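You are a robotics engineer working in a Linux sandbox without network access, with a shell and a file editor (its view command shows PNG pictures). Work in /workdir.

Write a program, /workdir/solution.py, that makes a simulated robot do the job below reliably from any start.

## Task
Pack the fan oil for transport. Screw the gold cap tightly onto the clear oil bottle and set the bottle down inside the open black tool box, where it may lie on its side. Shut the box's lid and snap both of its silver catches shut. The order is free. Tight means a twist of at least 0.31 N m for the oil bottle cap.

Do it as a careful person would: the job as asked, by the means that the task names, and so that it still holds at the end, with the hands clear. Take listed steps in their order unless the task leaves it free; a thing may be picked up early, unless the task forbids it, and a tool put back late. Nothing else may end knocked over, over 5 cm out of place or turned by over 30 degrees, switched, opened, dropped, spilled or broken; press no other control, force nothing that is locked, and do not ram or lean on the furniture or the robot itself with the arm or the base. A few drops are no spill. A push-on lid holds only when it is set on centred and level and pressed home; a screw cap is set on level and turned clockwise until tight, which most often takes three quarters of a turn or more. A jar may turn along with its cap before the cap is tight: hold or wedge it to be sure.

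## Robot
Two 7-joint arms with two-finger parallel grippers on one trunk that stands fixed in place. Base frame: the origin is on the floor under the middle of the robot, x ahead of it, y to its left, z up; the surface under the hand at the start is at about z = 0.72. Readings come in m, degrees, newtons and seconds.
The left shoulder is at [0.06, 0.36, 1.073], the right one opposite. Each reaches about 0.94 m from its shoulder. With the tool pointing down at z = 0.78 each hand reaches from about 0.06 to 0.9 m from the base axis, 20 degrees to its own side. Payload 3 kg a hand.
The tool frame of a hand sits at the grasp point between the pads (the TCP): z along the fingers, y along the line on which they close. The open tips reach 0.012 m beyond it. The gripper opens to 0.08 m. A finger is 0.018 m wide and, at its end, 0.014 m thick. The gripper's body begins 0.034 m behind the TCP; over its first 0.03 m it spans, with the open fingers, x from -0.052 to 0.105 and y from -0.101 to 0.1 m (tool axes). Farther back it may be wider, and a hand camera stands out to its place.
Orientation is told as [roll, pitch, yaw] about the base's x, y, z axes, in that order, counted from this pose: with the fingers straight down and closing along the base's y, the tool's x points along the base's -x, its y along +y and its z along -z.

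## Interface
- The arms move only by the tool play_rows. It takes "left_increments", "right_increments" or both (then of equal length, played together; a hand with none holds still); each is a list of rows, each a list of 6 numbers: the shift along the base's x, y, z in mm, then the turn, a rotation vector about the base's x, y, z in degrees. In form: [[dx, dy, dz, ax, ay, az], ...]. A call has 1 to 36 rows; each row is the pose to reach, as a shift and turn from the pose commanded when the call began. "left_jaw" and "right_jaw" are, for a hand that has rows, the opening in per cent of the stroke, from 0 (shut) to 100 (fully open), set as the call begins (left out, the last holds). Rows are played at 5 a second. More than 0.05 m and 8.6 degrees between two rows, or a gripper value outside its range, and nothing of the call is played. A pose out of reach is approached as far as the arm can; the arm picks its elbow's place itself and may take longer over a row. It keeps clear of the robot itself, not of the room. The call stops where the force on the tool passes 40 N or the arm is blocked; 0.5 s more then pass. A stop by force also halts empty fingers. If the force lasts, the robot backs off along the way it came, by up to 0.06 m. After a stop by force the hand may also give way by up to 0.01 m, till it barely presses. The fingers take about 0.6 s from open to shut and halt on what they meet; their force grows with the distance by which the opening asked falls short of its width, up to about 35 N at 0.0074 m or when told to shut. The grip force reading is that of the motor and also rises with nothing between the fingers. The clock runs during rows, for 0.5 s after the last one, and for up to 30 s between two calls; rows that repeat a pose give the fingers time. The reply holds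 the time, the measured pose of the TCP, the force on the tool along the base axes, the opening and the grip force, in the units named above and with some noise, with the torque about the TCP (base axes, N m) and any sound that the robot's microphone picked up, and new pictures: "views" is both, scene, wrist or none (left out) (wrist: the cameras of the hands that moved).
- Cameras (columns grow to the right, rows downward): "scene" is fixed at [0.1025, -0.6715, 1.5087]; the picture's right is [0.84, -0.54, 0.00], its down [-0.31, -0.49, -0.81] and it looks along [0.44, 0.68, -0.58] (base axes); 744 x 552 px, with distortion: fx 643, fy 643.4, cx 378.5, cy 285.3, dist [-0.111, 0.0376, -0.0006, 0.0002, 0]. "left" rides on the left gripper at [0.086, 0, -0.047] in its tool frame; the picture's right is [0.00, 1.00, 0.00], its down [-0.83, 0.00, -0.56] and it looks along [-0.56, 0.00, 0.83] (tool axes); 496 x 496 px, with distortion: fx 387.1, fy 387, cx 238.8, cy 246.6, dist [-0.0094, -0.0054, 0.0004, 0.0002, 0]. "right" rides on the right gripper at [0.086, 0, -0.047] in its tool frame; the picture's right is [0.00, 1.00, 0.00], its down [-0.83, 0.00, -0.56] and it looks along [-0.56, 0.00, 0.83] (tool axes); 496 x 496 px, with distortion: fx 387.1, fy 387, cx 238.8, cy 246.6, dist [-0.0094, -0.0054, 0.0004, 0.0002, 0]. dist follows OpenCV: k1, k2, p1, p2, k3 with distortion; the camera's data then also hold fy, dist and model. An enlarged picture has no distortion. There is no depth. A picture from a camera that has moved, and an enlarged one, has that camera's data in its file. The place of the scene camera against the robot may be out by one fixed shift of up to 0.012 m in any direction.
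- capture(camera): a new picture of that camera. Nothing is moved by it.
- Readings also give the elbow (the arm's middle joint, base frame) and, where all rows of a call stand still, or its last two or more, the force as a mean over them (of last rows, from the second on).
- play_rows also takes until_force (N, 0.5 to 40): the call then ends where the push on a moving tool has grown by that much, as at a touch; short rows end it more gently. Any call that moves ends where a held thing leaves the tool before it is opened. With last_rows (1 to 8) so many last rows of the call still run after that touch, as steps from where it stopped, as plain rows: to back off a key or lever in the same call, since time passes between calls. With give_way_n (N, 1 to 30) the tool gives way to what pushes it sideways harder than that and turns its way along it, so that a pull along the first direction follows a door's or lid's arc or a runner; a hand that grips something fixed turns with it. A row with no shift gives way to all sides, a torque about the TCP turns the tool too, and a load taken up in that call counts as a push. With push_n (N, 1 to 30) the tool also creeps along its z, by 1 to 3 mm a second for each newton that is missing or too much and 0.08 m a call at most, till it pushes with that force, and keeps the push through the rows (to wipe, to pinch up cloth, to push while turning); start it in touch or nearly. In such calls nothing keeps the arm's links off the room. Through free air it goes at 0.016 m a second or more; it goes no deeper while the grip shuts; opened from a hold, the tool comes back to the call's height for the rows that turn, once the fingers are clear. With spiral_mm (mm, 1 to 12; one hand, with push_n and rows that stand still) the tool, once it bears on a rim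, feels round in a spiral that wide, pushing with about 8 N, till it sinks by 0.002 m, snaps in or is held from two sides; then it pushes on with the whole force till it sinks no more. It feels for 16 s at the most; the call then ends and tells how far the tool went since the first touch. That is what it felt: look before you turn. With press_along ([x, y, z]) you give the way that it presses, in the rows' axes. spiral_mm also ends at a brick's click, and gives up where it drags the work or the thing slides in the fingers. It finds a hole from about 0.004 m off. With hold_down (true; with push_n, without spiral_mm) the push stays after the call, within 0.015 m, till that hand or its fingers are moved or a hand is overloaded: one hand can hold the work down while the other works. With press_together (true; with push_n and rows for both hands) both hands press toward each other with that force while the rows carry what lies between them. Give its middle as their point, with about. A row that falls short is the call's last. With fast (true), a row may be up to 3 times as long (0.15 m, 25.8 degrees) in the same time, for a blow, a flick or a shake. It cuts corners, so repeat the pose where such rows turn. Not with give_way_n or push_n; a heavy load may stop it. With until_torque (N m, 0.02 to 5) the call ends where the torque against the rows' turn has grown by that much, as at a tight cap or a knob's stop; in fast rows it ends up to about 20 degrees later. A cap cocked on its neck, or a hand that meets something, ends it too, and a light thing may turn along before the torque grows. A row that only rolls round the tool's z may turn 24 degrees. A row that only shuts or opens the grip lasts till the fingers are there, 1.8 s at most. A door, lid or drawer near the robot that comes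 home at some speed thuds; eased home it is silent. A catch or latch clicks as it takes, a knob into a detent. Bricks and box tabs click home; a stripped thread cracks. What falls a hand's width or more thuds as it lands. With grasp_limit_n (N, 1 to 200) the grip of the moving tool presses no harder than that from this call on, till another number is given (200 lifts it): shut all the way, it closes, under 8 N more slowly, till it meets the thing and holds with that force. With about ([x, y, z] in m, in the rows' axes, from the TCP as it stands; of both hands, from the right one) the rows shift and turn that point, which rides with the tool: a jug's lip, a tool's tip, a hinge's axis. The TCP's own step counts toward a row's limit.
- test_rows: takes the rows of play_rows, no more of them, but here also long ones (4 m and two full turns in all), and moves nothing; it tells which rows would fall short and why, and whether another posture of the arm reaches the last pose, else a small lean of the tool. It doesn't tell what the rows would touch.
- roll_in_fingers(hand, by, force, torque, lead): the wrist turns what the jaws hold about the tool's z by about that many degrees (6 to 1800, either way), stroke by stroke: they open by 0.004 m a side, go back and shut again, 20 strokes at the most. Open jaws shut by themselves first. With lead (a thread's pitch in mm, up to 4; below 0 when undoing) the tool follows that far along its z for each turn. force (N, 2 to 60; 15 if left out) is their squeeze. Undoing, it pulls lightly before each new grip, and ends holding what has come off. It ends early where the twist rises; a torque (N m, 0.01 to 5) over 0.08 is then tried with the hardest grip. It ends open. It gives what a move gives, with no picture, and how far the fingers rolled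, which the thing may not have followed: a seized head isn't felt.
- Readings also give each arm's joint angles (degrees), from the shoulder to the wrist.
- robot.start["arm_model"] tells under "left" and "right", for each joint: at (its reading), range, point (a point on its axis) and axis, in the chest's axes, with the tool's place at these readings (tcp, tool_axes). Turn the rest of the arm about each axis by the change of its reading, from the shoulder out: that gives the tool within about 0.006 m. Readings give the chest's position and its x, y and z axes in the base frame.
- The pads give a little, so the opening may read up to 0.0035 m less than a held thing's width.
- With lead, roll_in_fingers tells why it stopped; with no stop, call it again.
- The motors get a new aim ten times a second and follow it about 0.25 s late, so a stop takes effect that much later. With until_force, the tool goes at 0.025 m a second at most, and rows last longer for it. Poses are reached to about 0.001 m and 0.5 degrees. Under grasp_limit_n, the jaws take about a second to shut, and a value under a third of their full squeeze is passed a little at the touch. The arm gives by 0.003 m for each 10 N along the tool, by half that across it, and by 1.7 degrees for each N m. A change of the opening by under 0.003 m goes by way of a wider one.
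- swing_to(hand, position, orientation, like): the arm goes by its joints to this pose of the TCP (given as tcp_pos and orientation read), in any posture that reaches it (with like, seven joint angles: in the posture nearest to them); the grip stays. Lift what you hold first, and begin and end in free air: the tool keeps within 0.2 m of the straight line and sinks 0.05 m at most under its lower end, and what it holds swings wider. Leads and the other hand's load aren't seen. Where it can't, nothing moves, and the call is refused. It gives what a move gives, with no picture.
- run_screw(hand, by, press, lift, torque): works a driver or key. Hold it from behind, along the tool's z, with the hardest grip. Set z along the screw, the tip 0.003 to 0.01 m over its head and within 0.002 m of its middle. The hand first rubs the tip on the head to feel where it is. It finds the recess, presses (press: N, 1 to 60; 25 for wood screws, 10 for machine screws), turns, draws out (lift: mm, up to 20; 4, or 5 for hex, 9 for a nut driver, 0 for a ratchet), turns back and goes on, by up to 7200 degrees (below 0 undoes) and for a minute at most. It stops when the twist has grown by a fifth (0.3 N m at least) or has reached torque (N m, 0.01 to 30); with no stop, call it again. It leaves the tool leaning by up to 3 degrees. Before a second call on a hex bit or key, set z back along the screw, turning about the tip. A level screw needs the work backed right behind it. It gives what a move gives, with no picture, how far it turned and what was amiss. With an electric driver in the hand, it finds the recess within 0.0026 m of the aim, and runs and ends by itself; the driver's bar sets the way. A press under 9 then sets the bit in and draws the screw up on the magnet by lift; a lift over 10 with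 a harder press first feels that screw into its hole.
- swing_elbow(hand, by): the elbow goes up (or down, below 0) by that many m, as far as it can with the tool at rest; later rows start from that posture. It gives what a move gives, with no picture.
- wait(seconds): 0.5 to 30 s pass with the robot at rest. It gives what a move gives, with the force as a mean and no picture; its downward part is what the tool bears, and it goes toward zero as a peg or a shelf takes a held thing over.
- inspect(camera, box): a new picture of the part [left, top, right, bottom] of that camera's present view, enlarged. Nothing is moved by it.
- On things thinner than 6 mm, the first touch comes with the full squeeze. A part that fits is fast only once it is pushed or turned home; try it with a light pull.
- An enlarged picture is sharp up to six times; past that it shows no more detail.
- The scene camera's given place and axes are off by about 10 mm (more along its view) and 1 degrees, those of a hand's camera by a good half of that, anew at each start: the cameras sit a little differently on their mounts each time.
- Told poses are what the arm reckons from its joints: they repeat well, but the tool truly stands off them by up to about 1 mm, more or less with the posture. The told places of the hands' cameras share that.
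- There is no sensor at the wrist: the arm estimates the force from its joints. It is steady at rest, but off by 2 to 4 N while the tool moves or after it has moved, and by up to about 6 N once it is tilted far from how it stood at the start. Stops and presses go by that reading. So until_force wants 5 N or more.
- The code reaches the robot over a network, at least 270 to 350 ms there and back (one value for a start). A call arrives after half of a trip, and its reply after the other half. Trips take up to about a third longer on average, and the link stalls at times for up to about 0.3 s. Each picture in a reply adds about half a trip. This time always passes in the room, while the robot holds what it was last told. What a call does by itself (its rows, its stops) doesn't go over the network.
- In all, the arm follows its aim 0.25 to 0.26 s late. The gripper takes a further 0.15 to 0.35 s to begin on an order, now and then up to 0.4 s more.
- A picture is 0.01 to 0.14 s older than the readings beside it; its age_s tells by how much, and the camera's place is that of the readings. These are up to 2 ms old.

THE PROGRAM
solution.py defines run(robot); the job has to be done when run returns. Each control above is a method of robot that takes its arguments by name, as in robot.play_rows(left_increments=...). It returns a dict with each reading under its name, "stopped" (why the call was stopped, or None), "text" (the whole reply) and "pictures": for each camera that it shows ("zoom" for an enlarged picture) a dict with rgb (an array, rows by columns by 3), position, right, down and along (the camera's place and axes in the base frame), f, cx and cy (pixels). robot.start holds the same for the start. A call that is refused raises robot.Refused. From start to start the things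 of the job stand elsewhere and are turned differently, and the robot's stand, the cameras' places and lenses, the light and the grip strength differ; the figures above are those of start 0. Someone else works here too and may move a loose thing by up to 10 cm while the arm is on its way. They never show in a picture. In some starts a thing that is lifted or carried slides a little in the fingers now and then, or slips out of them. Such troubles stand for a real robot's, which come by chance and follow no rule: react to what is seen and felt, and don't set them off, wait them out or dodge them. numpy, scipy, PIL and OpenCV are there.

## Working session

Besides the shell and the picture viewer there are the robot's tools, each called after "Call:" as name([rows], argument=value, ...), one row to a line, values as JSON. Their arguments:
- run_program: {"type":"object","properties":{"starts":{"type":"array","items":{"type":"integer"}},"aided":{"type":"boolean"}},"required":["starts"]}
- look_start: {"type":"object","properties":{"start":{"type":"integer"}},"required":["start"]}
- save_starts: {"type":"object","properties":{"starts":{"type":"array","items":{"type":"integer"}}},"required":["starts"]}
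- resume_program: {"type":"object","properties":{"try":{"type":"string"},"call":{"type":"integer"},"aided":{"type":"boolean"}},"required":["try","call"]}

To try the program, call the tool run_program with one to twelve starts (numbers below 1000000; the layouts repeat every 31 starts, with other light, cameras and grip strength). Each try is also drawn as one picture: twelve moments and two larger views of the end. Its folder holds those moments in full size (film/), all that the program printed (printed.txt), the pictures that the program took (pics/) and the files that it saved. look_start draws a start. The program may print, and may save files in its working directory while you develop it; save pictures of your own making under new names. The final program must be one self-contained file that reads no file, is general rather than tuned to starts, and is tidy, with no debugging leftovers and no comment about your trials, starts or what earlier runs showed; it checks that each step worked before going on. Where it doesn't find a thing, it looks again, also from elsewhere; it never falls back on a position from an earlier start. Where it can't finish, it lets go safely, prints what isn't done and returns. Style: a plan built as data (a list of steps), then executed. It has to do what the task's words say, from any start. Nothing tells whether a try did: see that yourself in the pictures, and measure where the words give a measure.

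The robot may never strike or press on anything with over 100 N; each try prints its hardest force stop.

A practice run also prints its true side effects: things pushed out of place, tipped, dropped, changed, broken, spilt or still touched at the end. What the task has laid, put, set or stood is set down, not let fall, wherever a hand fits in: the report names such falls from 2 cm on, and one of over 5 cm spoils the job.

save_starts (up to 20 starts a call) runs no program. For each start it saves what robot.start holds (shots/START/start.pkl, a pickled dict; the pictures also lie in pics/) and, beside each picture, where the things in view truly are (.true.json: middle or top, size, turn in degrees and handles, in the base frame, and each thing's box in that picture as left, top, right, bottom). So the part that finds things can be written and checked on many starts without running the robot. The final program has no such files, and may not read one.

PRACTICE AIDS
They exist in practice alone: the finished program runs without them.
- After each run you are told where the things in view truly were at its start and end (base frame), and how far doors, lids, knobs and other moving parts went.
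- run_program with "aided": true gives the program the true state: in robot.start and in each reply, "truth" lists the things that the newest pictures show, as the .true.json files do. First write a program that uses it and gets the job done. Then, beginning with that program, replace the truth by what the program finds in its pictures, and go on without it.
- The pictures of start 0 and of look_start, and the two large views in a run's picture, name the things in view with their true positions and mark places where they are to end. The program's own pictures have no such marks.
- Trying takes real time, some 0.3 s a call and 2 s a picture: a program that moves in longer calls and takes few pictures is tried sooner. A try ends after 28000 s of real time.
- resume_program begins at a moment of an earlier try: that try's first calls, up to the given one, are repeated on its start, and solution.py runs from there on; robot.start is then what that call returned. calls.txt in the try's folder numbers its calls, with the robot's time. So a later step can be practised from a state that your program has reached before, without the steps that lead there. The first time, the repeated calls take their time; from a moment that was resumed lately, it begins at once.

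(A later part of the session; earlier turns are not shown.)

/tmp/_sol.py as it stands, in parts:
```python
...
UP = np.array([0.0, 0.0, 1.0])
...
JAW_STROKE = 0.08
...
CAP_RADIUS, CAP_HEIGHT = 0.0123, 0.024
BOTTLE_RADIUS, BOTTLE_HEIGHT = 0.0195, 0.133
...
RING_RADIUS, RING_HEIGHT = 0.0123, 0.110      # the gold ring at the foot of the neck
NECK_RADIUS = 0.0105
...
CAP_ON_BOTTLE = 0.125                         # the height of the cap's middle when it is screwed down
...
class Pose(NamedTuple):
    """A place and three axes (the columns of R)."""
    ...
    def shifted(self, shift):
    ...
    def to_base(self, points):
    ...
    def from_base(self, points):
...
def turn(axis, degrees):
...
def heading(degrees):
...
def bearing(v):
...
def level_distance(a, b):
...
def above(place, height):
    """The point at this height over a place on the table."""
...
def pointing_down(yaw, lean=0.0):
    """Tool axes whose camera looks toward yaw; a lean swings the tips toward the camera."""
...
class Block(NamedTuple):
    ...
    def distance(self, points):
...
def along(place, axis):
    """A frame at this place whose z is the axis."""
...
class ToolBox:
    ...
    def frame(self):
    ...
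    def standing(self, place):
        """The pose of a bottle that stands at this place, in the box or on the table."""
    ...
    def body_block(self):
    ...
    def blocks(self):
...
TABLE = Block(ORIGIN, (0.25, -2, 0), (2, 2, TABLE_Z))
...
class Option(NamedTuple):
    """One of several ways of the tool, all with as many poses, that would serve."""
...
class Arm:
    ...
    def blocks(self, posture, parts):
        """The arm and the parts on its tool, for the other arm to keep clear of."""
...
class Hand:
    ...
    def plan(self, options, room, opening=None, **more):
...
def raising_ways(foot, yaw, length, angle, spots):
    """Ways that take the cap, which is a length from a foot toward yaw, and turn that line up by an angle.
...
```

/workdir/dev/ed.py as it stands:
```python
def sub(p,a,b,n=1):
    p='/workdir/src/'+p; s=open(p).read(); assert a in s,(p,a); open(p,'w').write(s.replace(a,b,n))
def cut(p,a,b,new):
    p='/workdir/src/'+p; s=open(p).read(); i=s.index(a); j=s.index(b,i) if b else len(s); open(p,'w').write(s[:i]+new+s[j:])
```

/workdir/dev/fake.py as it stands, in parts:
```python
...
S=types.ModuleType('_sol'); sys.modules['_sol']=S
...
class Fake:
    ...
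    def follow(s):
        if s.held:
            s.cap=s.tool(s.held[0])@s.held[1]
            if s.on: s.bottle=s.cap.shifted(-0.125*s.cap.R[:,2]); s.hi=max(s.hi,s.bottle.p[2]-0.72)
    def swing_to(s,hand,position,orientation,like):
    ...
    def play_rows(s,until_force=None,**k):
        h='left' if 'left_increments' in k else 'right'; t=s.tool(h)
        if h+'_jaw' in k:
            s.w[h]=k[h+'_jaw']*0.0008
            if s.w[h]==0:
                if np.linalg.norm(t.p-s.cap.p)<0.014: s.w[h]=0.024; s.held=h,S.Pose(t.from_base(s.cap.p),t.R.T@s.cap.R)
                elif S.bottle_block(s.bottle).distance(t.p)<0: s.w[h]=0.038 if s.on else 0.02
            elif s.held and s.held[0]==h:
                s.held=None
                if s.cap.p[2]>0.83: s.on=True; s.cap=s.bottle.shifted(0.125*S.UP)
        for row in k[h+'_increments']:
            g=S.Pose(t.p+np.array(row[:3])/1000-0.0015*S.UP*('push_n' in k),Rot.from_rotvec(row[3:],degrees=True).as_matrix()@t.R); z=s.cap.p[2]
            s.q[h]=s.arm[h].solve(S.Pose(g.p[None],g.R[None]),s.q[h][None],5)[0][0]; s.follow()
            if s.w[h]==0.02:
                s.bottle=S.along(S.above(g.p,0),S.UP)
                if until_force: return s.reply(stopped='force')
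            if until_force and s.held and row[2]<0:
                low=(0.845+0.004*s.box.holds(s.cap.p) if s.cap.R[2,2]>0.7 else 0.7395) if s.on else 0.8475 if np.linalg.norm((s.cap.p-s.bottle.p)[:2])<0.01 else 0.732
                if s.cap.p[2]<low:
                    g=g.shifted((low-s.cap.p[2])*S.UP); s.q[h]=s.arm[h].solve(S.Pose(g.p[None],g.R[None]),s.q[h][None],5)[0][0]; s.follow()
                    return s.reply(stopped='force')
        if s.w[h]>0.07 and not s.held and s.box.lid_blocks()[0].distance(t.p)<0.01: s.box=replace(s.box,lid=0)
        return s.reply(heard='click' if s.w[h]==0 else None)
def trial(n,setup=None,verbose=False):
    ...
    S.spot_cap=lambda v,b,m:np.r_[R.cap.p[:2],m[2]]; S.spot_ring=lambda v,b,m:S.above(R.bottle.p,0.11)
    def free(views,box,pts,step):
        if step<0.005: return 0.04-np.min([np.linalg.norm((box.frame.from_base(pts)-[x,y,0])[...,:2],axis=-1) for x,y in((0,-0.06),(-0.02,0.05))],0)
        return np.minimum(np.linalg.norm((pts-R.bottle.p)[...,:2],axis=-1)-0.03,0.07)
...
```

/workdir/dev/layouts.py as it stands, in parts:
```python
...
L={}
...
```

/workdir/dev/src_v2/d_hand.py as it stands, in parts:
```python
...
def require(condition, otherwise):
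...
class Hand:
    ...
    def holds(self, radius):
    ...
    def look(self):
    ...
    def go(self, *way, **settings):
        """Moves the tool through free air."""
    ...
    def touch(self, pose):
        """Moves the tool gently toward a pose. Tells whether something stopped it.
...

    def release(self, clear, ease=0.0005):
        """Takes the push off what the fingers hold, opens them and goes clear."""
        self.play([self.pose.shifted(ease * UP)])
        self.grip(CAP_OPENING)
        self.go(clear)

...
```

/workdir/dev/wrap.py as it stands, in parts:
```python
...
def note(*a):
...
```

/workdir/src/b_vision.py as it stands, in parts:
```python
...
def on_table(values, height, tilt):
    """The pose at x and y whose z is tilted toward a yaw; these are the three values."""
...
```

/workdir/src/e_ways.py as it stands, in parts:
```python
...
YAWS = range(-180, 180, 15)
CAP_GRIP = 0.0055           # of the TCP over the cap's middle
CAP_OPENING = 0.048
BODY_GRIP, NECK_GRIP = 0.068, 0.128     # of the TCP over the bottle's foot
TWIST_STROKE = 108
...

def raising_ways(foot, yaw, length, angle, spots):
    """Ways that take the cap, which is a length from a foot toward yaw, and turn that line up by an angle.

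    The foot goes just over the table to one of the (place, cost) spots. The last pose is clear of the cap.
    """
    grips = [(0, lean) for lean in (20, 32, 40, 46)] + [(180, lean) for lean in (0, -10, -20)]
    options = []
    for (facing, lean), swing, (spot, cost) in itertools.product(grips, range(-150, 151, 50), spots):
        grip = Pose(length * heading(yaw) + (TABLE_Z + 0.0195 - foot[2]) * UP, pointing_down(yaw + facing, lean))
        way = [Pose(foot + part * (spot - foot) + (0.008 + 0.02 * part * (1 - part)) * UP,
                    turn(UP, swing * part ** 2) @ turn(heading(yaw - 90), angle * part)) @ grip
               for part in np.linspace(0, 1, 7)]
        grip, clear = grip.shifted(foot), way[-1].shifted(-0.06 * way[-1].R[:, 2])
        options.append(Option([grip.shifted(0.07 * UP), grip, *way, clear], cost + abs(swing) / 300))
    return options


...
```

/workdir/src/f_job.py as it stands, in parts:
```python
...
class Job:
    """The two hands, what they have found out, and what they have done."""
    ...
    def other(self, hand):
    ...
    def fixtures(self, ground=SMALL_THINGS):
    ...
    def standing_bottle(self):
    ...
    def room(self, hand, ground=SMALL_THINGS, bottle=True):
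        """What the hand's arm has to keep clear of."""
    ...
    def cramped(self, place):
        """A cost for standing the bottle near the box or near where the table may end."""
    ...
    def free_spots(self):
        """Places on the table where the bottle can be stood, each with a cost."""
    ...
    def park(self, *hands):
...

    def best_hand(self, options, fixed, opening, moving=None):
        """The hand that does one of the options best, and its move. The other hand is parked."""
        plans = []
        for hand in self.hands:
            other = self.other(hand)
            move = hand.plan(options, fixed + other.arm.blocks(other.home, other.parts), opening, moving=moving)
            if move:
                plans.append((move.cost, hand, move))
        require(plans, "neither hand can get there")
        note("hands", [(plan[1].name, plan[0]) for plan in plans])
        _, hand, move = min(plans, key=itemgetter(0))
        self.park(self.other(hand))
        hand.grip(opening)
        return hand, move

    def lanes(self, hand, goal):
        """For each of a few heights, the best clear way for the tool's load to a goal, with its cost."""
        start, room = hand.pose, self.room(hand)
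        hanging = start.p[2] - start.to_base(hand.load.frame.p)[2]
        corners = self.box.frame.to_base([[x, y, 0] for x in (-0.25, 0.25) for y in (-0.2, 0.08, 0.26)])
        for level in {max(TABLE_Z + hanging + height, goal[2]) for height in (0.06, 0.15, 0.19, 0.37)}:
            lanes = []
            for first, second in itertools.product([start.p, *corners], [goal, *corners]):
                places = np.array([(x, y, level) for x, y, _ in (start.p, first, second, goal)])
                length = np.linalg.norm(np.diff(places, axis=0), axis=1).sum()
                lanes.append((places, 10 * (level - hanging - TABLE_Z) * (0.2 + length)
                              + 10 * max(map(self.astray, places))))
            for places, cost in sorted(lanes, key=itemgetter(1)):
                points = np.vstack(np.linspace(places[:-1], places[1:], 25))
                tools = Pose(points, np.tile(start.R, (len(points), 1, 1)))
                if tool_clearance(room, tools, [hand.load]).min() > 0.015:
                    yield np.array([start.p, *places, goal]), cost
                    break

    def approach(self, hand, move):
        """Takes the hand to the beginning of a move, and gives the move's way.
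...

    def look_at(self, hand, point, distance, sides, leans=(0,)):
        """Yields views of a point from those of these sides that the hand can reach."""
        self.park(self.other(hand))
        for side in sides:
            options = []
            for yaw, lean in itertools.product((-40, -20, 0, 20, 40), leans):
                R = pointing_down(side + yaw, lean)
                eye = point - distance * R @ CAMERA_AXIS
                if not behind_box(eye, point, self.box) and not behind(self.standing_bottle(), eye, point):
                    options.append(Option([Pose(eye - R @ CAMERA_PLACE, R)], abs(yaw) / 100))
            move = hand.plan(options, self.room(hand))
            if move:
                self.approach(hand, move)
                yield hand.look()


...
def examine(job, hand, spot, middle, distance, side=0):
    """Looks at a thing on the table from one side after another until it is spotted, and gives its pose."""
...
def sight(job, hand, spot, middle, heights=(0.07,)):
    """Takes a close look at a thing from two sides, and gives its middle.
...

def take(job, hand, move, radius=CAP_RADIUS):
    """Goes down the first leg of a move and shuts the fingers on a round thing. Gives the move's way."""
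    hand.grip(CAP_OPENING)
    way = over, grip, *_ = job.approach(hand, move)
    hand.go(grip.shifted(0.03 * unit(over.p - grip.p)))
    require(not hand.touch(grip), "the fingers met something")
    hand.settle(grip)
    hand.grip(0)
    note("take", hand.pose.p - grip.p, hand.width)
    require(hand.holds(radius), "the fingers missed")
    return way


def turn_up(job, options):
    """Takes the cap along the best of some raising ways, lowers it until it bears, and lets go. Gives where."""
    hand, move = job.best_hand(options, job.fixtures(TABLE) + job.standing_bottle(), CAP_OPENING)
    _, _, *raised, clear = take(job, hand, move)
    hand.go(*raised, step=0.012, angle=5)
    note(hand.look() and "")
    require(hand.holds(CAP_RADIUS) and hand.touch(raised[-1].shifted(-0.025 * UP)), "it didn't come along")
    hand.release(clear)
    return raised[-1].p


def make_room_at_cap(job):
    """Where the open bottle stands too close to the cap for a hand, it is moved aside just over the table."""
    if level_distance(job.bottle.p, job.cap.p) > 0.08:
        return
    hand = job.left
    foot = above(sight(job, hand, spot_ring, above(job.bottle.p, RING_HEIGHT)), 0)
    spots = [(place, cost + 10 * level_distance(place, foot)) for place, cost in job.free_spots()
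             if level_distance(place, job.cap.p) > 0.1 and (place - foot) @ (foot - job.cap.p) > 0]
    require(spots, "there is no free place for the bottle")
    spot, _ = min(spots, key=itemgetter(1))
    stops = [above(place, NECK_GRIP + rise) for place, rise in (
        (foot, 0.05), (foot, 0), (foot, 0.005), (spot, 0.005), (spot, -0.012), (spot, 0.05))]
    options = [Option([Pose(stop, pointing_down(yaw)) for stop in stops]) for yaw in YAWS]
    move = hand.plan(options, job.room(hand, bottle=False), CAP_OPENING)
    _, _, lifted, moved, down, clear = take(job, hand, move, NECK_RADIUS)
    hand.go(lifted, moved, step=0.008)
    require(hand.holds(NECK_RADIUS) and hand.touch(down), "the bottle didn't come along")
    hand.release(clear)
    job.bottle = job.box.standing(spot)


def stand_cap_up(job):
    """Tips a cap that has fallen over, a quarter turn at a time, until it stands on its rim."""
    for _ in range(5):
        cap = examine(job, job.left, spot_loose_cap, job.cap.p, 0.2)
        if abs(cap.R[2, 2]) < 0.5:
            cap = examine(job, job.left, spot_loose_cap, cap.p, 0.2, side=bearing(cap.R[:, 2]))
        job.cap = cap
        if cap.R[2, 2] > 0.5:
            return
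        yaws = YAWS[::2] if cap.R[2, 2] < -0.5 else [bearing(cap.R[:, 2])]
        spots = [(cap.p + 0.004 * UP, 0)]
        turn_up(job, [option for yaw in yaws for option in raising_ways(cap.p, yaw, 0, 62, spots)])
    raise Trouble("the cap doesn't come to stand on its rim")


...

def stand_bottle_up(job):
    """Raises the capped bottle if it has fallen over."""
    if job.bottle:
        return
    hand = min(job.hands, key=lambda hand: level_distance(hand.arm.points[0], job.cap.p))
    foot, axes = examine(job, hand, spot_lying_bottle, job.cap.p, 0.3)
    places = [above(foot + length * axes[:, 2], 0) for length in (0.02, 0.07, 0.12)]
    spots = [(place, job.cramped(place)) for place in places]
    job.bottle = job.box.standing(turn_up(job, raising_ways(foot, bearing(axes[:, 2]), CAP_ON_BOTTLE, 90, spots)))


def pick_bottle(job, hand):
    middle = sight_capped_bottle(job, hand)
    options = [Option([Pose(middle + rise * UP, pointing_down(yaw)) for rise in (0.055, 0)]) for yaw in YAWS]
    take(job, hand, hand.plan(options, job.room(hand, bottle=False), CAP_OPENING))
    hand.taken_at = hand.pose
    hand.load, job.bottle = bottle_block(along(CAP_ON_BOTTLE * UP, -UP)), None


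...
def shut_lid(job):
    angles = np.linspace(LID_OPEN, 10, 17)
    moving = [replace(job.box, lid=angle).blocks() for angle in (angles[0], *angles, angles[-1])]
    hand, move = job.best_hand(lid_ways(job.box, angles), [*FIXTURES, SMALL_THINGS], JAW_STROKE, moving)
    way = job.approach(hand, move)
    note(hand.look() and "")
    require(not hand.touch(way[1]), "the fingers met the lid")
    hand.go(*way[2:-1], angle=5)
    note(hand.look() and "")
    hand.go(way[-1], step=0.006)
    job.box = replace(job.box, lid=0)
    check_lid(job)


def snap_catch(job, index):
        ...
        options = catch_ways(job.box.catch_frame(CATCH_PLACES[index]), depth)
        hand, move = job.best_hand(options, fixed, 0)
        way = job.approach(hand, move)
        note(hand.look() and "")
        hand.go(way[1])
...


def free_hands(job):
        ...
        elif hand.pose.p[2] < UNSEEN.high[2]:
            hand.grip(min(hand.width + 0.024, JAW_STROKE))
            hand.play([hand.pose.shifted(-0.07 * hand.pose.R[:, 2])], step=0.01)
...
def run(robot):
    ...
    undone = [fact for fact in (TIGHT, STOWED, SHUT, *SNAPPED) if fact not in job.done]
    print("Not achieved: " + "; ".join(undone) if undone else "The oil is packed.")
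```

Call:
run_program(starts=[1242,1258,1263,1264], aided=true)

```text
start 1242: the program ran to its end; ended at 561 s after 268 calls; force stops 0; side effects: none; picture: runs/025_start1242/film.png
truly, at the start (base frame, m): oil bottle middle [0.585, 0.072, 0.786], turned 58.0 degrees; tool box top [0.483, -0.215, 0.724], turned 97.0 degrees; tool box lid middle [0.31, -0.237, 0.938], turned to 105.0 degrees (shut 0.0, open 105.0); right tool box catch middle [0.596, -0.088, 0.828], turned to 60.1 degrees (shut 0.0, open 100.0); left tool box catch middle [0.624, -0.31, 0.828], turned to 60.1 degrees (shut 0.0, open 100.0)
truly, at the end (base frame, m): oil bottle middle [0.581, 0.102, 0.786], turned 21.0 degrees; tool box top [0.483, -0.215, 0.724], turned 97.0 degrees; tool box lid middle [0.31, -0.237, 0.938], turned to 105.0 degrees (shut 0.0, open 105.0); right tool box catch middle [0.596, -0.088, 0.828], turned to 60.1 degrees (shut 0.0, open 100.0); left tool box catch middle [0.624, -0.31, 0.828], turned to 60.1 degrees (shut 0.0, open 100.0)
truly, parts that move: tool box lid turns from 0 (shut) to 105 (open) degrees: 105 at the start, 105 to 105 on the way, 105 at the end; right tool box catch turns from 0 (shut) to 100 (open) degrees: 60.1 at the start, 60.1 to 60.1 on the way, 60.1 at the end; left tool box catch turns from 0 (shut) to 100 (open) degrees: 60.1 at the start, 60.1 to 60.1 on the way, 60.1 at the end; left table drawer slides from 0 (shut) to 300 (open) mm: 0 at the start, 0 to 0 on the way, 0 at the end; rim ring clip turns from 0 (shut) to 80 (open) degrees: 80 at the start, 80 to 80 on the way, 80 at the end
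Couldn't tighten the cap: there is no room for both hands at the bottle
Couldn't free the hands: TEST DROP
Couldn't tighten the cap: there is no room for both hands at the bottle
Couldn't tighten the cap: there is no room for both hands at the bottle
Couldn't tighten the cap: there is no room for both hands at the bottle
Not achieved: the cap is tight; the bottle is in the box; the lid is shut; the left catch is shut; the right catch is shut

start 1258: the program ran to its end; ended at 572 s after 281 calls; force stops 0; side effects: none; picture: runs/025_start1258/film.png
truly, at the start (base frame, m): oil bottle middle [0.648, 0.157, 0.786], turned 28.0 degrees; tool box top [0.588, -0.278, 0.724], turned -72.0 degrees; tool box lid middle [0.754, -0.224, 0.938], turned to 105.0 degrees (shut 0.0, open 105.0); right tool box catch middle [0.501, -0.424, 0.828], turned to 60.1 degrees (shut 0.0, open 100.0); left tool box catch middle [0.431, -0.211, 0.828], turned to 60.1 degrees (shut 0.0, open 100.0)
truly, at the end (base frame, m): oil bottle middle [0.649, 0.133, 0.786], turned -10.0 degrees; tool box top [0.588, -0.278, 0.724], turned -72.0 degrees; tool box lid middle [0.754, -0.224, 0.938], turned to 105.0 degrees (shut 0.0, open 105.0); right tool box catch middle [0.501, -0.424, 0.828], turned to 60.1 degrees (shut 0.0, open 100.0); left tool box catch middle [0.431, -0.211, 0.828], turned to 60.1 degrees (shut 0.0, open 100.0)
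truly, parts that move: tool box lid turns from 0 (shut) to 105 (open) degrees: 105 at the start, 105 to 105 on the way, 105 at the end; right tool box catch turns from 0 (shut) to 100 (open) degrees: 60.1 at the start, 60.1 to 60.1 on the way, 60.1 at the end; left tool box catch turns from 0 (shut) to 100 (open) degrees: 60.1 at the start, 60.1 to 60.1 on the way, 60.1 at the end; left table drawer slides from 0 (shut) to 300 (open) mm: 0 at the start, 0 to 0 on the way, 0 at the end; rim ring clip turns from 0 (shut) to 80 (open) degrees: 80 at the start, 80 to 80 on the way, 80 at the end; right table drawer slides from 0 (shut) to 300 (open) mm: 0 at the start, 0 to 0 on the way, 0 at the end
Couldn't tighten the cap: there is no room for both hands at the bottle
Couldn't free the hands: TEST DROP
Couldn't tighten the cap: there is no room for both hands at the bottle
Couldn't tighten the cap: there is no room for both hands at the bottle
Couldn't tighten the cap: there is no room for both hands at the bottle
Not achieved: the cap is tight; the bottle is in the box; the lid is shut; the left catch is shut; the right catch is shut

start 1263: the program ran to its end; ended at 570 s after 289 calls; force stops 0; side effects: none; picture: runs/025_start1263/film.png
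truly, at the start (base frame, m): oil bottle middle [0.624, 0.084, 0.786], turned 24.0 degrees; tool box top [0.592, -0.224, 0.724], turned 144.0 degrees; tool box lid middle [0.488, -0.364, 0.938], turned to 105.0 degrees (shut 0.0, open 105.0); right tool box catch middle [0.578, -0.054, 0.828], turned to 60.1 degrees (shut 0.0, open 100.0); left tool box catch middle [0.758, -0.188, 0.828], turned to 60.1 degrees (shut 0.0, open 100.0)
truly, at the end (base frame, m): oil bottle middle [0.653, 0.068, 0.786], turned -14.0 degrees; tool box top [0.592, -0.224, 0.724], turned 144.0 degrees; tool box lid middle [0.488, -0.364, 0.938], turned to 105.0 degrees (shut 0.0, open 105.0); right tool box catch middle [0.578, -0.054, 0.828], turned to 60.1 degrees (shut 0.0, open 100.0); left tool box catch middle [0.758, -0.188, 0.828], turned to 60.1 degrees (shut 0.0, open 100.0)
truly, parts that move: tool box lid turns from 0 (shut) to 105 (open) degrees: 105 at the start, 105 to 105 on the way, 105 at the end; right tool box catch turns from 0 (shut) to 100 (open) degrees: 60.1 at the start, 60.1 to 60.1 on the way, 60.1 at the end; left tool box catch turns from 0 (shut) to 100 (open) degrees: 60.1 at the start, 60.1 to 60.1 on the way, 60.1 at the end; left table drawer slides from 0 (shut) to 300 (open) mm: 0 at the start, 0 to 0 on the way, 0 at the end; rim ring clip turns from 0 (shut) to 80 (open) degrees: 80 at the start, 80 to 80 on the way, 80 at the end; right table drawer slides from 0 (shut) to 300 (open) mm: 0 at the start, 0 to 0 on the way, 0 at the end
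Couldn't tighten the cap: there is no room for both hands at the bottle
Couldn't free the hands: TEST DROP
Couldn't tighten the cap: there is no room for both hands at the bottle
Couldn't tighten the cap: there is no room for both hands at the bottle
Couldn't tighten the cap: there is no room for both hands at the bottle
Not achieved: the cap is tight; the bottle is in the box; the lid is shut; the left catch is shut; the right catch is shut

start 1264: the program ran to its end; ended at 543 s after 267 calls; force stops 0; side effects: none; picture: runs/025_start1264/film.png
truly, at the start (base frame, m): oil bottle middle [0.615, 0.101, 0.786], turned 82.0 degrees; tool box top [0.621, -0.263, 0.724], turned -77.0 degrees; tool box lid middle [0.791, -0.223, 0.938], turned to 105.0 degrees (shut 0.0, open 105.0); right tool box catch middle [0.522, -0.401, 0.828], turned to 60.1 degrees (shut 0.0, open 100.0); left tool box catch middle [0.471, -0.183, 0.828], turned to 60.1 degrees (shut 0.0, open 100.0)
truly, at the end (base frame, m): oil bottle middle [0.647, 0.091, 0.786], turned 44.0 degrees; tool box top [0.621, -0.263, 0.724], turned -77.0 degrees; tool box lid middle [0.791, -0.223, 0.938], turned to 105.0 degrees (shut 0.0, open 105.0); right tool box catch middle [0.522, -0.401, 0.828], turned to 60.1 degrees (shut 0.0, open 100.0); left tool box catch middle [0.471, -0.183, 0.828], turned to 60.1 degrees (shut 0.0, open 100.0)
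truly, parts that move: tool box lid turns from 0 (shut) to 105 (open) degrees: 105 at the start, 105 to 105 on the way, 105 at the end; right tool box catch turns from 0 (shut) to 100 (open) degrees: 60.1 at the start, 60.1 to 60.1 on the way, 60.1 at the end; left tool box catch turns from 0 (shut) to 100 (open) degrees: 60.1 at the start, 60.1 to 60.1 on the way, 60.1 at the end; left table drawer slides from 0 (shut) to 300 (open) mm: 0 at the start, 0 to 0 on the way, 0 at the end; rim ring clip turns from 0 (shut) to 80 (open) degrees: 80 at the start, 80 to 80 on the way, 80 at the end; right table drawer slides from 0 (shut) to 300 (open) mm: 0 at the start, 0 to 0 on the way, 0 at the end
Couldn't tighten the cap: there is no room for both hands at the bottle
Couldn't free the hands: TEST DROP
Couldn't tighten the cap: there is no room for both hands at the bottle
Couldn't tighten the cap: there is no room for both hands at the bottle
Couldn't tighten the cap: there is no room for both hands at the bottle
Not achieved: the cap is tight; the bottle is in the box; the lid is shut; the left catch is shut; the right catch is shut
```

```bash
cd /workdir/dev && python3 - <<'E'
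from ed import *
sub('e_ways.py',"BODY_GRIP, NECK_GRIP = 0.068, 0.128","BODY_GRIP, NECK_GRIP = 0.062, 0.128")
s=open('fake.py').read()
s=s.replace("    def free(views","""    S.shows_bottle=lambda *a:True; S._tb=traceback
    S.spot_loose_cap=lambda v,b,m:R.cap; S.spot_lying_bottle=lambda v,b,m:R.bottle
    def free(views""")
s=s.replace("if s.cap.p[2]>0.83: s.on=True; s.cap=s.bottle.shifted(0.125*S.UP)","""if s.cap.p[2]>0.83: s.on=True; s.cap=s.bottle.shifted(0.125*S.UP)
                elif not s.on:
                    z=s.cap.R[:,2]; s.cap=S.along(S.above(s.cap.p,0.012),z*([0,0,1] if abs(z[2])>0.7 else [1,1,0]))""")
s=s.replace("            if s.on: s.bottle=s.cap.shifted","            if s.on: s.bottle=s.cap.shifted")
open('fake.py','w').write(s)
E
(python3 fake.py $(seq 0 15) > /tmp/l1.txt &  python3 fake.py $(seq 16 30) > /tmp/l2.txt; wait); cat /tmp/l1.txt /tmp/l2.txt | sed 's/The oil is packed./OK/' | cut -c1-220
```

```text
0 calls 151 cpu 20 hi 0.15 swung 0 carry [0.9, 0.4, 0.3, 0.2, 0.8] OK
1 calls 137 cpu 14 hi 0.15 swung 0 carry [1.1, 0.4, 0.2, 0.9] OK
2 calls 124 cpu 14 hi 0.15 swung 0 carry [1.0, 0.3, 0.2, 0.8] OK
3 calls 128 cpu 13 hi 0.15 swung 0 carry [1.1, 0.4, 0.3, 0.9] OK
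4 calls 133 cpu 15 hi 0.15 swung 0 carry [0.9, 0.4, 0.7, 0.8] OK
5 calls 155 cpu 17 hi 0.15 swung 0 carry [1.0, 0.5, 0.4, 1.0] OK
6 calls 143 cpu 17 hi 0.15 swung 0 carry [0.8, 0.4, 0.2, 1.4, 1.0] OK
7 calls 129 cpu 13 hi 0.15 swung 0 carry [0.9, 0.4, 0.2, 1.0] OK
8 calls 154 cpu 15 hi 0.15 swung 0 carry [1.2, 0.4, 0.3, 0.2, 0.9] OK
9 calls 161 cpu 15 hi 0.15 swung 0 carry [0.9, 0.4, 0.2, 0.9] OK
10 calls 174 cpu 17 hi 0.15 swung 0 carry [1.1, 0.5, 0.4, 0.6, 1.0] OK
11 calls 156 cpu 17 hi 0.15 swung 0 carry [0.9, 0.3, 0.2, 0.9] OK
12 calls 129 cpu 16 hi 0.15 swung 0 carry [1.0, 0.5, 0.2, 0.7] OK
13 calls 128 cpu 19 hi 0.19 swung 0 carry [0.9, 0.4, 0.2, 1.4] OK
14 calls 128 cpu 22 hi 0.15 swung 0 carry [1.0, 0.4, 0.2, 1.1] OK
15 calls 125 cpu 22 hi 0.15 swung 0 carry [0.8, 0.4, 0.2, 0.8] OK
16 calls 141 cpu 23 hi 0.19 swung 0 carry [1.1, 0.5, 0.4, 0.7, 1.3] OK
17 calls 135 cpu 15 hi 0.15 swung 0 carry [0.9, 0.4, 0.2, 1.1] OK
18 calls 137 cpu 13 hi 0.19 swung 0 carry [0.9, 0.4, 0.3, 2.0] OK
19 calls 143 cpu 16 hi 0.15 swung 0 carry [0.8, 0.3, 1.7, 0.9] OK
20 calls 100 cpu 5 hi 0.00 swung 0 carry [] Couldn't make room for a hand at the cap: there is no free place for the bottle Couldn't make room for a hand at the cap: there is no free place for the bottle Couldn't make ro
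21 calls 128 cpu 14 hi 0.15 swung 0 carry [1.2, 0.4, 0.2, 1.0] OK
22 calls 133 cpu 15 hi 0.15 swung 0 carry [1.1, 0.3, 0.2, 0.7] OK
23 calls 126 cpu 20 hi 0.15 swung 0 carry [1.0, 0.3, 0.2, 0.7] OK
24 calls 138 cpu 13 hi 0.15 swung 0 carry [1.0, 0.4, 0.2, 0.9] OK
25 calls 166 cpu 20 hi 0.15 swung 0 carry [1.1, 0.4, 0.2, 0.7] OK
26 calls 129 cpu 15 hi 0.15 swung 0 carry [1.0, 0.4, 0.2, 0.7] OK
27 calls 130 cpu 19 hi 0.37 swung 0 carry [1.2, 0.4, 1.9, 2.6] OK
28 calls 127 cpu 18 hi 0.15 swung 0 carry [1.3, 0.4, 0.2, 0.6] OK
29 calls 133 cpu 20 hi 0.15 swung 0 carry [1.1, 0.4, 0.2, 0.8] OK
30 calls 148 cpu 22 hi 0.15 swung 0 carry [1.0, 0.4, 0.2, 0.2, 0.9] OK
```

```bash
cd /workdir/dev && grep -E "found|box Box" ../runs/018_start1012/out.txt | head -2; python3 - <<'E'
from layouts import L
print({k:v.get('centre',v.get('top')) for k,v in L[20].items() if k.startswith(('oil','tool box'))})
E
diff <(sed -n '/def free_spots/,/def park/p' src_v2/f_job.py) <(sed -n '/def cramped/,/def park/p' ../src/f_job.py)
```

```text
  45.8 box Box(0.6611,-0.3265,135.3,105.0) [0.6343]
  45.8 found [0.621 0.219 0.728] 0.9515 [0.515 0.3   0.   ] 0.8265
{'oil bottle': [0.517, 0.299, 0.786], 'tool box': [0.661, -0.326, 0.724], 'tool box lid': [0.538, -0.45, 0.938]}
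0a1,5
>     def cramped(self, place):
>         """A cost for standing the bottle near the box or near where the table may end."""
>         gap = clearance(self.box.blocks(), place + np.outer([0.1, 0.2, 0.3], UP), 0)
>         return ramp(gap, 0.16, 0.03) + self.astray(place) / 0.03 if gap > 0.035 else np.inf
> 
2c7
<         """Places on the table where the bottle can be stood, each with a cost for how cramped it is."""
---
>         """Places on the table where the bottle can be stood, each with a cost."""
6,9c11,12
<             if room > 0.035 and self.astray(place) < 0.04:
<                 gap = clearance(self.box.blocks(), place + np.outer([0.1, 0.2, 0.3], UP), 0)
<                 if gap > 0.035:
<                     yield place, ramp(gap, 0.16, 0.03) + ramp(room, 0.08, 0) + self.astray(place) / 0.03
---
>             if room > 0.035 and self.astray(place) < 0.04 and np.isfinite(self.cramped(place)):
>                 yield place, self.cramped(place) + ramp(room, 0.08, 0)
```

```bash
cd /workdir/dev && python3 - <<'E'
from ed import *
sub('f_job.py',"""    spots = [(place, cost + 10 * level_distance(place, foot)) for place, cost in job.free_spots()
             if level_distance(place, job.cap.p) > 0.1 and (place - foot) @ (foot - job.cap.p) > 0]
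""","""    passing = min(0.045, level_distance(foot, job.cap.p) - 0.001)
    spots = [(place, cost + 10 * level_distance(place, foot)) for place, cost in job.free_spots()
             if level_distance(place, job.cap.p) > 0.1
             and level_distance(np.linspace(foot, place), job.cap.p).min() > passing]
""")
E
python3 fake.py 20 | cut -c1-200
cat > t_lying.py <<'E'
from fake import *
rng=np.random.default_rng(int(sys.argv[1]))
S.note=lambda *a:None
for n in map(int,sys.argv[2:]):
    R=Fake(n); job=S.Job(R); job.box=R.box; job.on_table=[R.bottle.p,R.cap.p,*R.box.frame.to_base([[x, y, 0] for x in (-0.18, 0.18) for y in (-0.09, 0.09)])]
    out=[]; t=time.time()
    while len(out)<4:
        c=R.bottle.p*[1,0,1]+[0,min(R.bottle.p[1],0.2),0]+np.r_[rng.normal(0,0.05,2),0]; yaw=rng.uniform(-180,180); a=S.heading(yaw)
        foot=S.above(c-0.06*a,0.0195)
        if R.box.body_block().distance(np.linspace(foot,foot+0.137*a)).min()<0.02: continue
        spots=[(p,job.cramped(p)) for p in (S.above(foot+l*a,0) for l in (0.02,0.07,0.12))]
        O=S.raising_ways(foot,yaw,0.125,90,spots); cs=[]
        for h in job.hands:
            o=job.other(h); m=h.plan(O,job.fixtures(S.TABLE)+o.arm.blocks(o.home,o.parts),0.048); cs.append(m.cost if m else 9)
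        out.append('%4.0f d%.2f %s'%(yaw,R.box.body_block().distance(foot+0.125*a),'%.1f'%min(cs) if min(cs)<9 else 'XXX'))
    print(n,' | '.join(out),'%.0fs'%((time.time()-t)/4),flush=True)
E
(python3 t_lying.py 0 $(seq 0 2 30) > /tmp/l1.txt &  python3 t_lying.py 1 $(seq 1 2 30) > /tmp/l2.txt; wait); cat /tmp/l1.txt /tmp/l2.txt
```

```text
20 calls 149 cpu 23 hi 0.15 swung 0 carry [0.8, 0.3, 0.2, 1.1] The oil is packed.
0 -165 d0.15 0.4 |  149 d0.18 0.8 |   16 d0.22 0.4 | -179 d0.15 0.7 3s
2   15 d0.08 1.9 | -170 d0.12 1.1 |   53 d0.16 3.4 |  179 d0.08 XXX 1s
4   54 d0.13 2.4 | -131 d0.06 XXX |  -68 d0.04 XXX |  156 d0.14 3.3 1s
6  -64 d0.15 XXX |  -39 d0.27 XXX |   44 d0.38 0.7 |  103 d0.39 4.2 1s
8 -159 d0.23 0.4 |  -18 d0.23 0.4 | -161 d0.16 0.4 | -147 d0.16 0.4 2s
10   62 d0.14 2.0 |  -49 d0.10 XXX |  154 d0.17 XXX |   -0 d0.05 XXX 0s
12  178 d0.26 2.1 |   93 d0.28 2.4 |  103 d0.25 0.8 |   76 d0.18 1.6 2s
14   82 d0.41 0.3 | -175 d0.43 1.5 |  165 d0.31 0.5 |  140 d0.42 0.6 2s
16  -96 d0.04 XXX |  -84 d0.16 0.5 |  155 d0.26 1.4 |   41 d0.24 1.0 1s
18 -174 d0.18 0.4 |  154 d0.25 0.6 | -156 d0.27 0.4 |  168 d0.28 1.5 3s
20  -93 d0.25 0.4 | -135 d0.26 0.3 |   19 d0.35 0.4 |  -76 d0.23 1.1 3s
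22   46 d0.17 0.4 |   19 d0.15 0.6 | -128 d0.24 2.3 | -164 d0.13 1.2 2s
24  119 d0.20 0.7 | -152 d0.10 XXX |   73 d0.22 0.5 |  131 d0.22 0.6 1s
26  -25 d0.05 XXX |   99 d0.28 4.2 |  131 d0.20 1.8 |  -56 d0.07 XXX 1s
28 -114 d0.11 XXX |   60 d0.22 0.4 |   89 d0.18 1.0 |   22 d0.13 1.4 2s
30    9 d0.35 0.8 |  173 d0.18 0.5 |   98 d0.33 1.7 |  -65 d0.16 2.1 2s
1 -128 d0.16 0.3 |  -28 d0.17 0.8 |   18 d0.18 0.3 |   14 d0.13 0.5 3s
3  -71 d0.09 XXX |  -35 d0.11 XXX |   90 d0.21 0.5 |  173 d0.25 0.5 1s
5   15 d0.20 3.2 |  169 d0.29 0.7 |   44 d0.39 1.6 |  150 d0.39 1.4 2s
7  -15 d0.18 0.8 |  127 d0.29 0.6 |  122 d0.29 0.7 |   91 d0.30 0.7 2s
9   66 d0.26 0.5 |  109 d0.20 0.8 |  128 d0.29 0.7 |  -10 d0.17 0.7 1s
11   52 d0.29 0.3 |  -79 d0.12 2.0 |  110 d0.31 1.0 |   -6 d0.24 1.3 1s
13   32 d0.24 0.5 |  151 d0.33 0.8 |   58 d0.31 2.5 | -104 d0.19 0.3 2s
15  117 d0.22 1.2 |  -66 d0.07 XXX |  -37 d0.17 0.6 |  -28 d0.12 XXX 1s
17  -43 d0.24 2.4 |  -25 d0.26 0.8 |  112 d0.31 0.4 | -109 d0.21 0.3 3s
19  -88 d0.19 0.4 |   95 d0.24 0.6 |  -45 d0.16 0.6 |  -16 d0.18 0.7 2s
21   82 d0.40 1.7 |  -48 d0.21 1.5 |  -78 d0.12 0.5 |   28 d0.26 0.3 2s
23  105 d0.20 1.0 |  150 d0.11 1.5 | -152 d0.08 XXX | -132 d0.13 0.3 2s
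25  -74 d0.03 XXX | -126 d0.09 XXX |  -74 d0.08 XXX |  -39 d0.05 XXX 1s
27  -40 d0.14 XXX |   70 d0.28 3.7 |  -38 d0.16 XXX |  176 d0.26 0.4 1s
29   51 d0.15 0.6 |    1 d0.14 0.6 |  170 d0.09 1.7 |  -21 d0.05 XXX 1s
```

```bash
cd /workdir/dev && python3 - <<'E'
from ed import *
cut('f_job.py','    def best_hand','    def lanes','''    def best_hand(self, options, fixed, opening, moving=None):
        """The hand that does one of the options best once the other is parked, and its move or None."""
        plans = [(hand, hand.plan(options, fixed + other.arm.blocks(other.home, other.parts), opening, moving=moving))
                 for hand, other in itertools.permutations(self.hands)]
        note("hands", [plan[1] and plan[1].cost for plan in plans])
        return min(plans, key=lambda plan: plan[1].cost if plan[1] else np.inf)

''')
sub('f_job.py','''    def look_at(self''','''    def bring_up(self, hand, move, opening):
        """Parks the other hand and takes this one, opened so wide, to the beginning of a move. Gives its way."""
        self.park(self.other(hand))
        hand.grip(opening)
        return self.approach(hand, move)

    def look_at(self''')
sub('f_job.py','''    hand.grip(CAP_OPENING)
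    way = over, grip, *_ = job.approach(hand, move)
''','''    way = over, grip, *_ = job.bring_up(hand, move, opening)
''')
sub('f_job.py',"def take(job, hand, move, radius=CAP_RADIUS):","def take(job, hand, move, radius=CAP_RADIUS):")
sub('f_job.py',"job.bring_up(hand, move, opening)\n    hand.go(grip","job.bring_up(hand, move, 2 * radius + SLACK)\n    hand.go(grip")
sub('f_job.py',"JAW_STROKE, moving)\n    way = job.approach(hand, move)","JAW_STROKE, moving)\n    way = job.bring_up(hand, move, JAW_STROKE)")
sub('f_job.py',"fixed, 0)\n        way = job.approach(hand, move)","fixed, 0)\n        way = job.bring_up(hand, move, 0)")
sub('e_ways.py',"CAP_OPENING = 0.048\n","SLACK = 0.024               # the fingers open this much wider than what they take\nCAP_OPENING = 2 * CAP_RADIUS + SLACK\n")
sub('d_hand.py','''        self.grip(CAP_OPENING)
        self.go(clear)''','''        self.let_go()
        self.go(clear)''')
sub('d_hand.py','''    def release(self''','''    def let_go(self):
        self.grip(min(self.width + SLACK, JAW_STROKE))

    def release(self''')
sub('f_job.py',"hand.grip(min(hand.width + 0.024, JAW_STROKE))","hand.let_go()")
sub('f_job.py','''neck")
    hand.grip(CAP_OPENING)''','''neck")
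    hand.let_go()''')
cut('f_job.py','def turn_up','def make_room_at_cap','''def plan_on_table(job, options, radius=CAP_RADIUS):
    return job.best_hand(options, job.fixtures(TABLE) + job.standing_bottle(), 2 * radius + SLACK)


def move_on_table(job, hand, move, radius=CAP_RADIUS):
    """Takes a round thing along a move, lowers it until it bears, and lets go. Gives the place of the grip."""
    _, _, *way, clear = take(job, hand, move, radius)
    hand.go(*way, step=0.01, angle=5)
    note(hand.look() and "")
    require(hand.holds(radius) and hand.touch(way[-1].shifted(-0.025 * UP)), "it didn't come along")
    hand.release(clear)
    return way[-1].p


''')
cut('f_job.py','''    hand = job.left
    foot = above(sight''','def stand_cap_up','''    foot = above(sight(job, job.left, spot_ring, above(job.bottle.p, RING_HEIGHT)), 0)
    passing = min(0.045, level_distance(foot, job.cap.p) - 0.001)
    spots = [(place, cost) for place, cost in job.free_spots() if level_distance(place, job.cap.p) > 0.1
             and level_distance(np.linspace(foot, place), job.cap.p).min() > passing]
    grips = [Pose(foot + NECK_GRIP * UP, pointing_down(yaw)) for yaw in YAWS]
    job.bottle = None
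    hand, move = plan_on_table(job, shifting_ways(grips, spots), NECK_RADIUS)
    job.bottle = job.box.standing(move_on_table(job, hand, move, NECK_RADIUS))


''')
sub('f_job.py','''        spots = [(cap.p + 0.004 * UP, 0)]
        turn_up(job, [option for yaw in yaws for option in raising_ways(cap.p, yaw, 0, 62, spots)])
''','''        options = [option for yaw in yaws for option in raising_ways(cap.p, yaw, 0, 62, [(cap.p + 0.004 * UP, 0)])]
        move_on_table(job, *plan_on_table(job, options))
''')
cut('f_job.py','def stand_bottle_up','def pick_bottle','''def draw_bottle_out(job, bottle):
    """Takes the lying bottle by its body to where there is more room."""
    yaw = bearing(bottle.R[:, 2])
    grips = [Pose(bottle.to_base(length * UP) + 0.001 * UP, pointing_down(yaw + facing, lean))
             for length in (0.06, 0.04, 0.02) for facing in (0, 180) for lean in (0, -15, 15, 30, 45)]
    hand, move = plan_on_table(job, shifting_ways(grips, job.free_spots(), (0, -60, 60)), BOTTLE_RADIUS)
    move_on_table(job, hand, move, BOTTLE_RADIUS)
    _, grip, *_, last, _ = move.way
    return last.to_base(grip.from_base(bottle.to_base(CAP_ON_BOTTLE * UP)))


def stand_bottle_up(job):
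    """Raises the capped bottle if it has fallen over."""
    for _ in range(4):
        if job.bottle:
            return
        hand = min(job.hands, key=lambda hand: level_distance(hand.arm.points[0], job.cap.p))
        bottle = examine(job, hand, spot_lying_bottle, job.cap.p, 0.3)
        places = [above(bottle.to_base(length * UP), 0) for length in (0.02, 0.06, 0.11)]
        job.on_table.append(places[1])
        spots = [(place, job.cramped(place)) for place in places]
        hand, move = plan_on_table(job, raising_ways(bottle.p, bearing(bottle.R[:, 2]), CAP_ON_BOTTLE, 90, spots))
        if move:
            job.bottle = job.box.standing(move_on_table(job, hand, move))
        else:
            job.cap = along(draw_bottle_out(job, bottle), UP)
    require(job.bottle, "there is no room to raise the bottle")


''')
sub('e_ways.py','def raising_ways','''def shifting_ways(grips, spots, turns=(0,)):
    """Ways that take a thing just over the table until its grip is at a near one of the (place, cost) spots."""
    spots = sorted(((place, cost + 5 * level_distance(place, grips[0].p)) for place, cost in spots), key=itemgetter(1))
    options = []
    for grip, (spot, cost), turned in itertools.product(grips, spots[:4], turns):
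        end = Pose(np.array([*spot[:2], grip.p[2] + 0.006]), turn(UP, turned) @ grip.R)
        options.append(Option([grip.shifted(0.06 * UP), grip, grip.shifted(0.006 * UP), end, end.shifted(0.05 * UP)],
                              cost))
    return options


def raising_ways''')
E
cat > t_lying.py <<'E'
from fake import *
rng=np.random.default_rng(int(sys.argv[1]))
S.note=lambda *a:None
for n in map(int,sys.argv[2:]):
    R=Fake(n); out=[]
    while len(out)<4:
        job=S.Job(R); job.box=R.box; job.on_table=[R.bottle.p,R.cap.p,*R.box.frame.to_base([[x, y, 0] for x in (-0.18, 0.18) for y in (-0.09, 0.09)])]
        c=R.bottle.p*[1,0,1]+[0,min(R.bottle.p[1],0.2),0]+np.r_[rng.normal(0,0.05,2),0]; yaw=rng.uniform(-180,180); a=S.heading(yaw)
        foot=S.above(c-0.06*a,0.0195)
        if R.box.body_block().distance(np.linspace(foot,foot+0.137*a)).min()<0.02: continue
        B=[S.along(foot,a)]; log=[]; job.cap=S.along(foot+0.125*a,S.UP)
        S.examine=lambda *a:B[0]; S.free_room=lambda v,b,p,s:np.full(p.shape[:-1],0.07)
        def mot(job,hand,move,radius=0):
            S.require(move,'no'); g,l=move.way[1],move.way[-2]; B[0]=S.Pose(S.above(l.to_base(g.from_base(B[0].p)),0.0195),l.R@g.R.T@B[0].R); log.append(('draw' if radius else 'up')+'%.1f'%move.cost); return l.p
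        S.move_on_table=mot
        try: S.stand_bottle_up(job)
        except S.Trouble: log.append('XXX')
        out.append(('%4.0f d%.2f/%.2f '%(yaw,*R.box.body_block().distance([foot+0.125*a,foot])) if len(log)>1 or 'XXX' in log else '')+' '.join(log))
    print(n,' | '.join(out),flush=True)
E
(python3 t_lying.py 0 $(seq 0 2 30) > /tmp/l1.txt &  python3 t_lying.py 1 $(seq 1 2 30) > /tmp/l2.txt; wait); cat /tmp/l1.txt /tmp/l2.txt | grep -E "draw|XXX|Error"
```

```text
2 up1.8 | up0.9 | up1.5 |  179 d0.08/0.15 draw0.7 up0.4
4 up2.0 | -131 d0.06/0.13 draw0.9 draw1.0 draw0.9 draw0.8 XXX |  -68 d0.04/0.16 draw0.8 draw0.7 draw0.7 draw0.7 XXX | up2.3
6  -64 d0.15/0.25 draw0.4 draw0.3 draw0.3 draw0.3 XXX |  -39 d0.27/0.33 draw0.3 draw0.3 draw0.3 draw0.3 XXX | up0.4 | up0.5
10   62 d0.14/0.04 draw0.9 up1.0 |  -49 d0.10/0.18 draw0.4 draw0.4 draw0.5 draw0.6 XXX |  154 d0.17/0.05 draw1.6 up0.7 |   -0 d0.05/0.03 XXX
16  -96 d0.04/0.16 draw0.7 draw0.6 draw0.5 draw0.5 XXX | up0.5 | up1.2 | up1.1
24 up0.7 | -152 d0.10/0.13 draw0.5 up0.6 | up0.5 | up0.6
26  -25 d0.05/0.16 draw0.6 up0.8 | up0.5 | up1.3 |  -56 d0.07/0.19 draw0.6 draw0.5 draw0.5 draw0.5 XXX
28 -114 d0.11/0.23 draw0.5 draw0.5 draw0.5 draw0.5 XXX | up0.4 | up1.1 | up1.4
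3  -71 d0.09/0.21 draw0.5 draw0.6 draw0.6 draw0.6 XXX |  -35 d0.11/0.19 draw0.5 draw0.7 draw0.7 draw0.7 XXX | up0.5 | up0.5
15 up0.8 |  -66 d0.07/0.17 draw0.6 draw0.4 draw0.4 draw0.4 XXX | up0.6 |  -28 d0.12/0.13 draw0.6 up0.7
23 up1.2 | up1.5 | -152 d0.08/0.19 draw0.6 up0.9 | up0.3
25  -74 d0.03/0.10 draw1.0 draw0.5 up1.0 | -126 d0.09/0.07 XXX |  -74 d0.08/0.15 draw0.8 draw0.8 draw0.8 draw0.8 XXX |  -39 d0.05/0.14 draw1.4 draw1.2 draw0.5 up0.6
27  -40 d0.14/0.21 draw1.0 up1.1 | up1.0 |  -38 d0.16/0.23 draw0.8 up1.0 | up0.5
29 up0.7 | up0.6 | up1.8 |  -21 d0.05/0.14 draw0.8 up0.4
```

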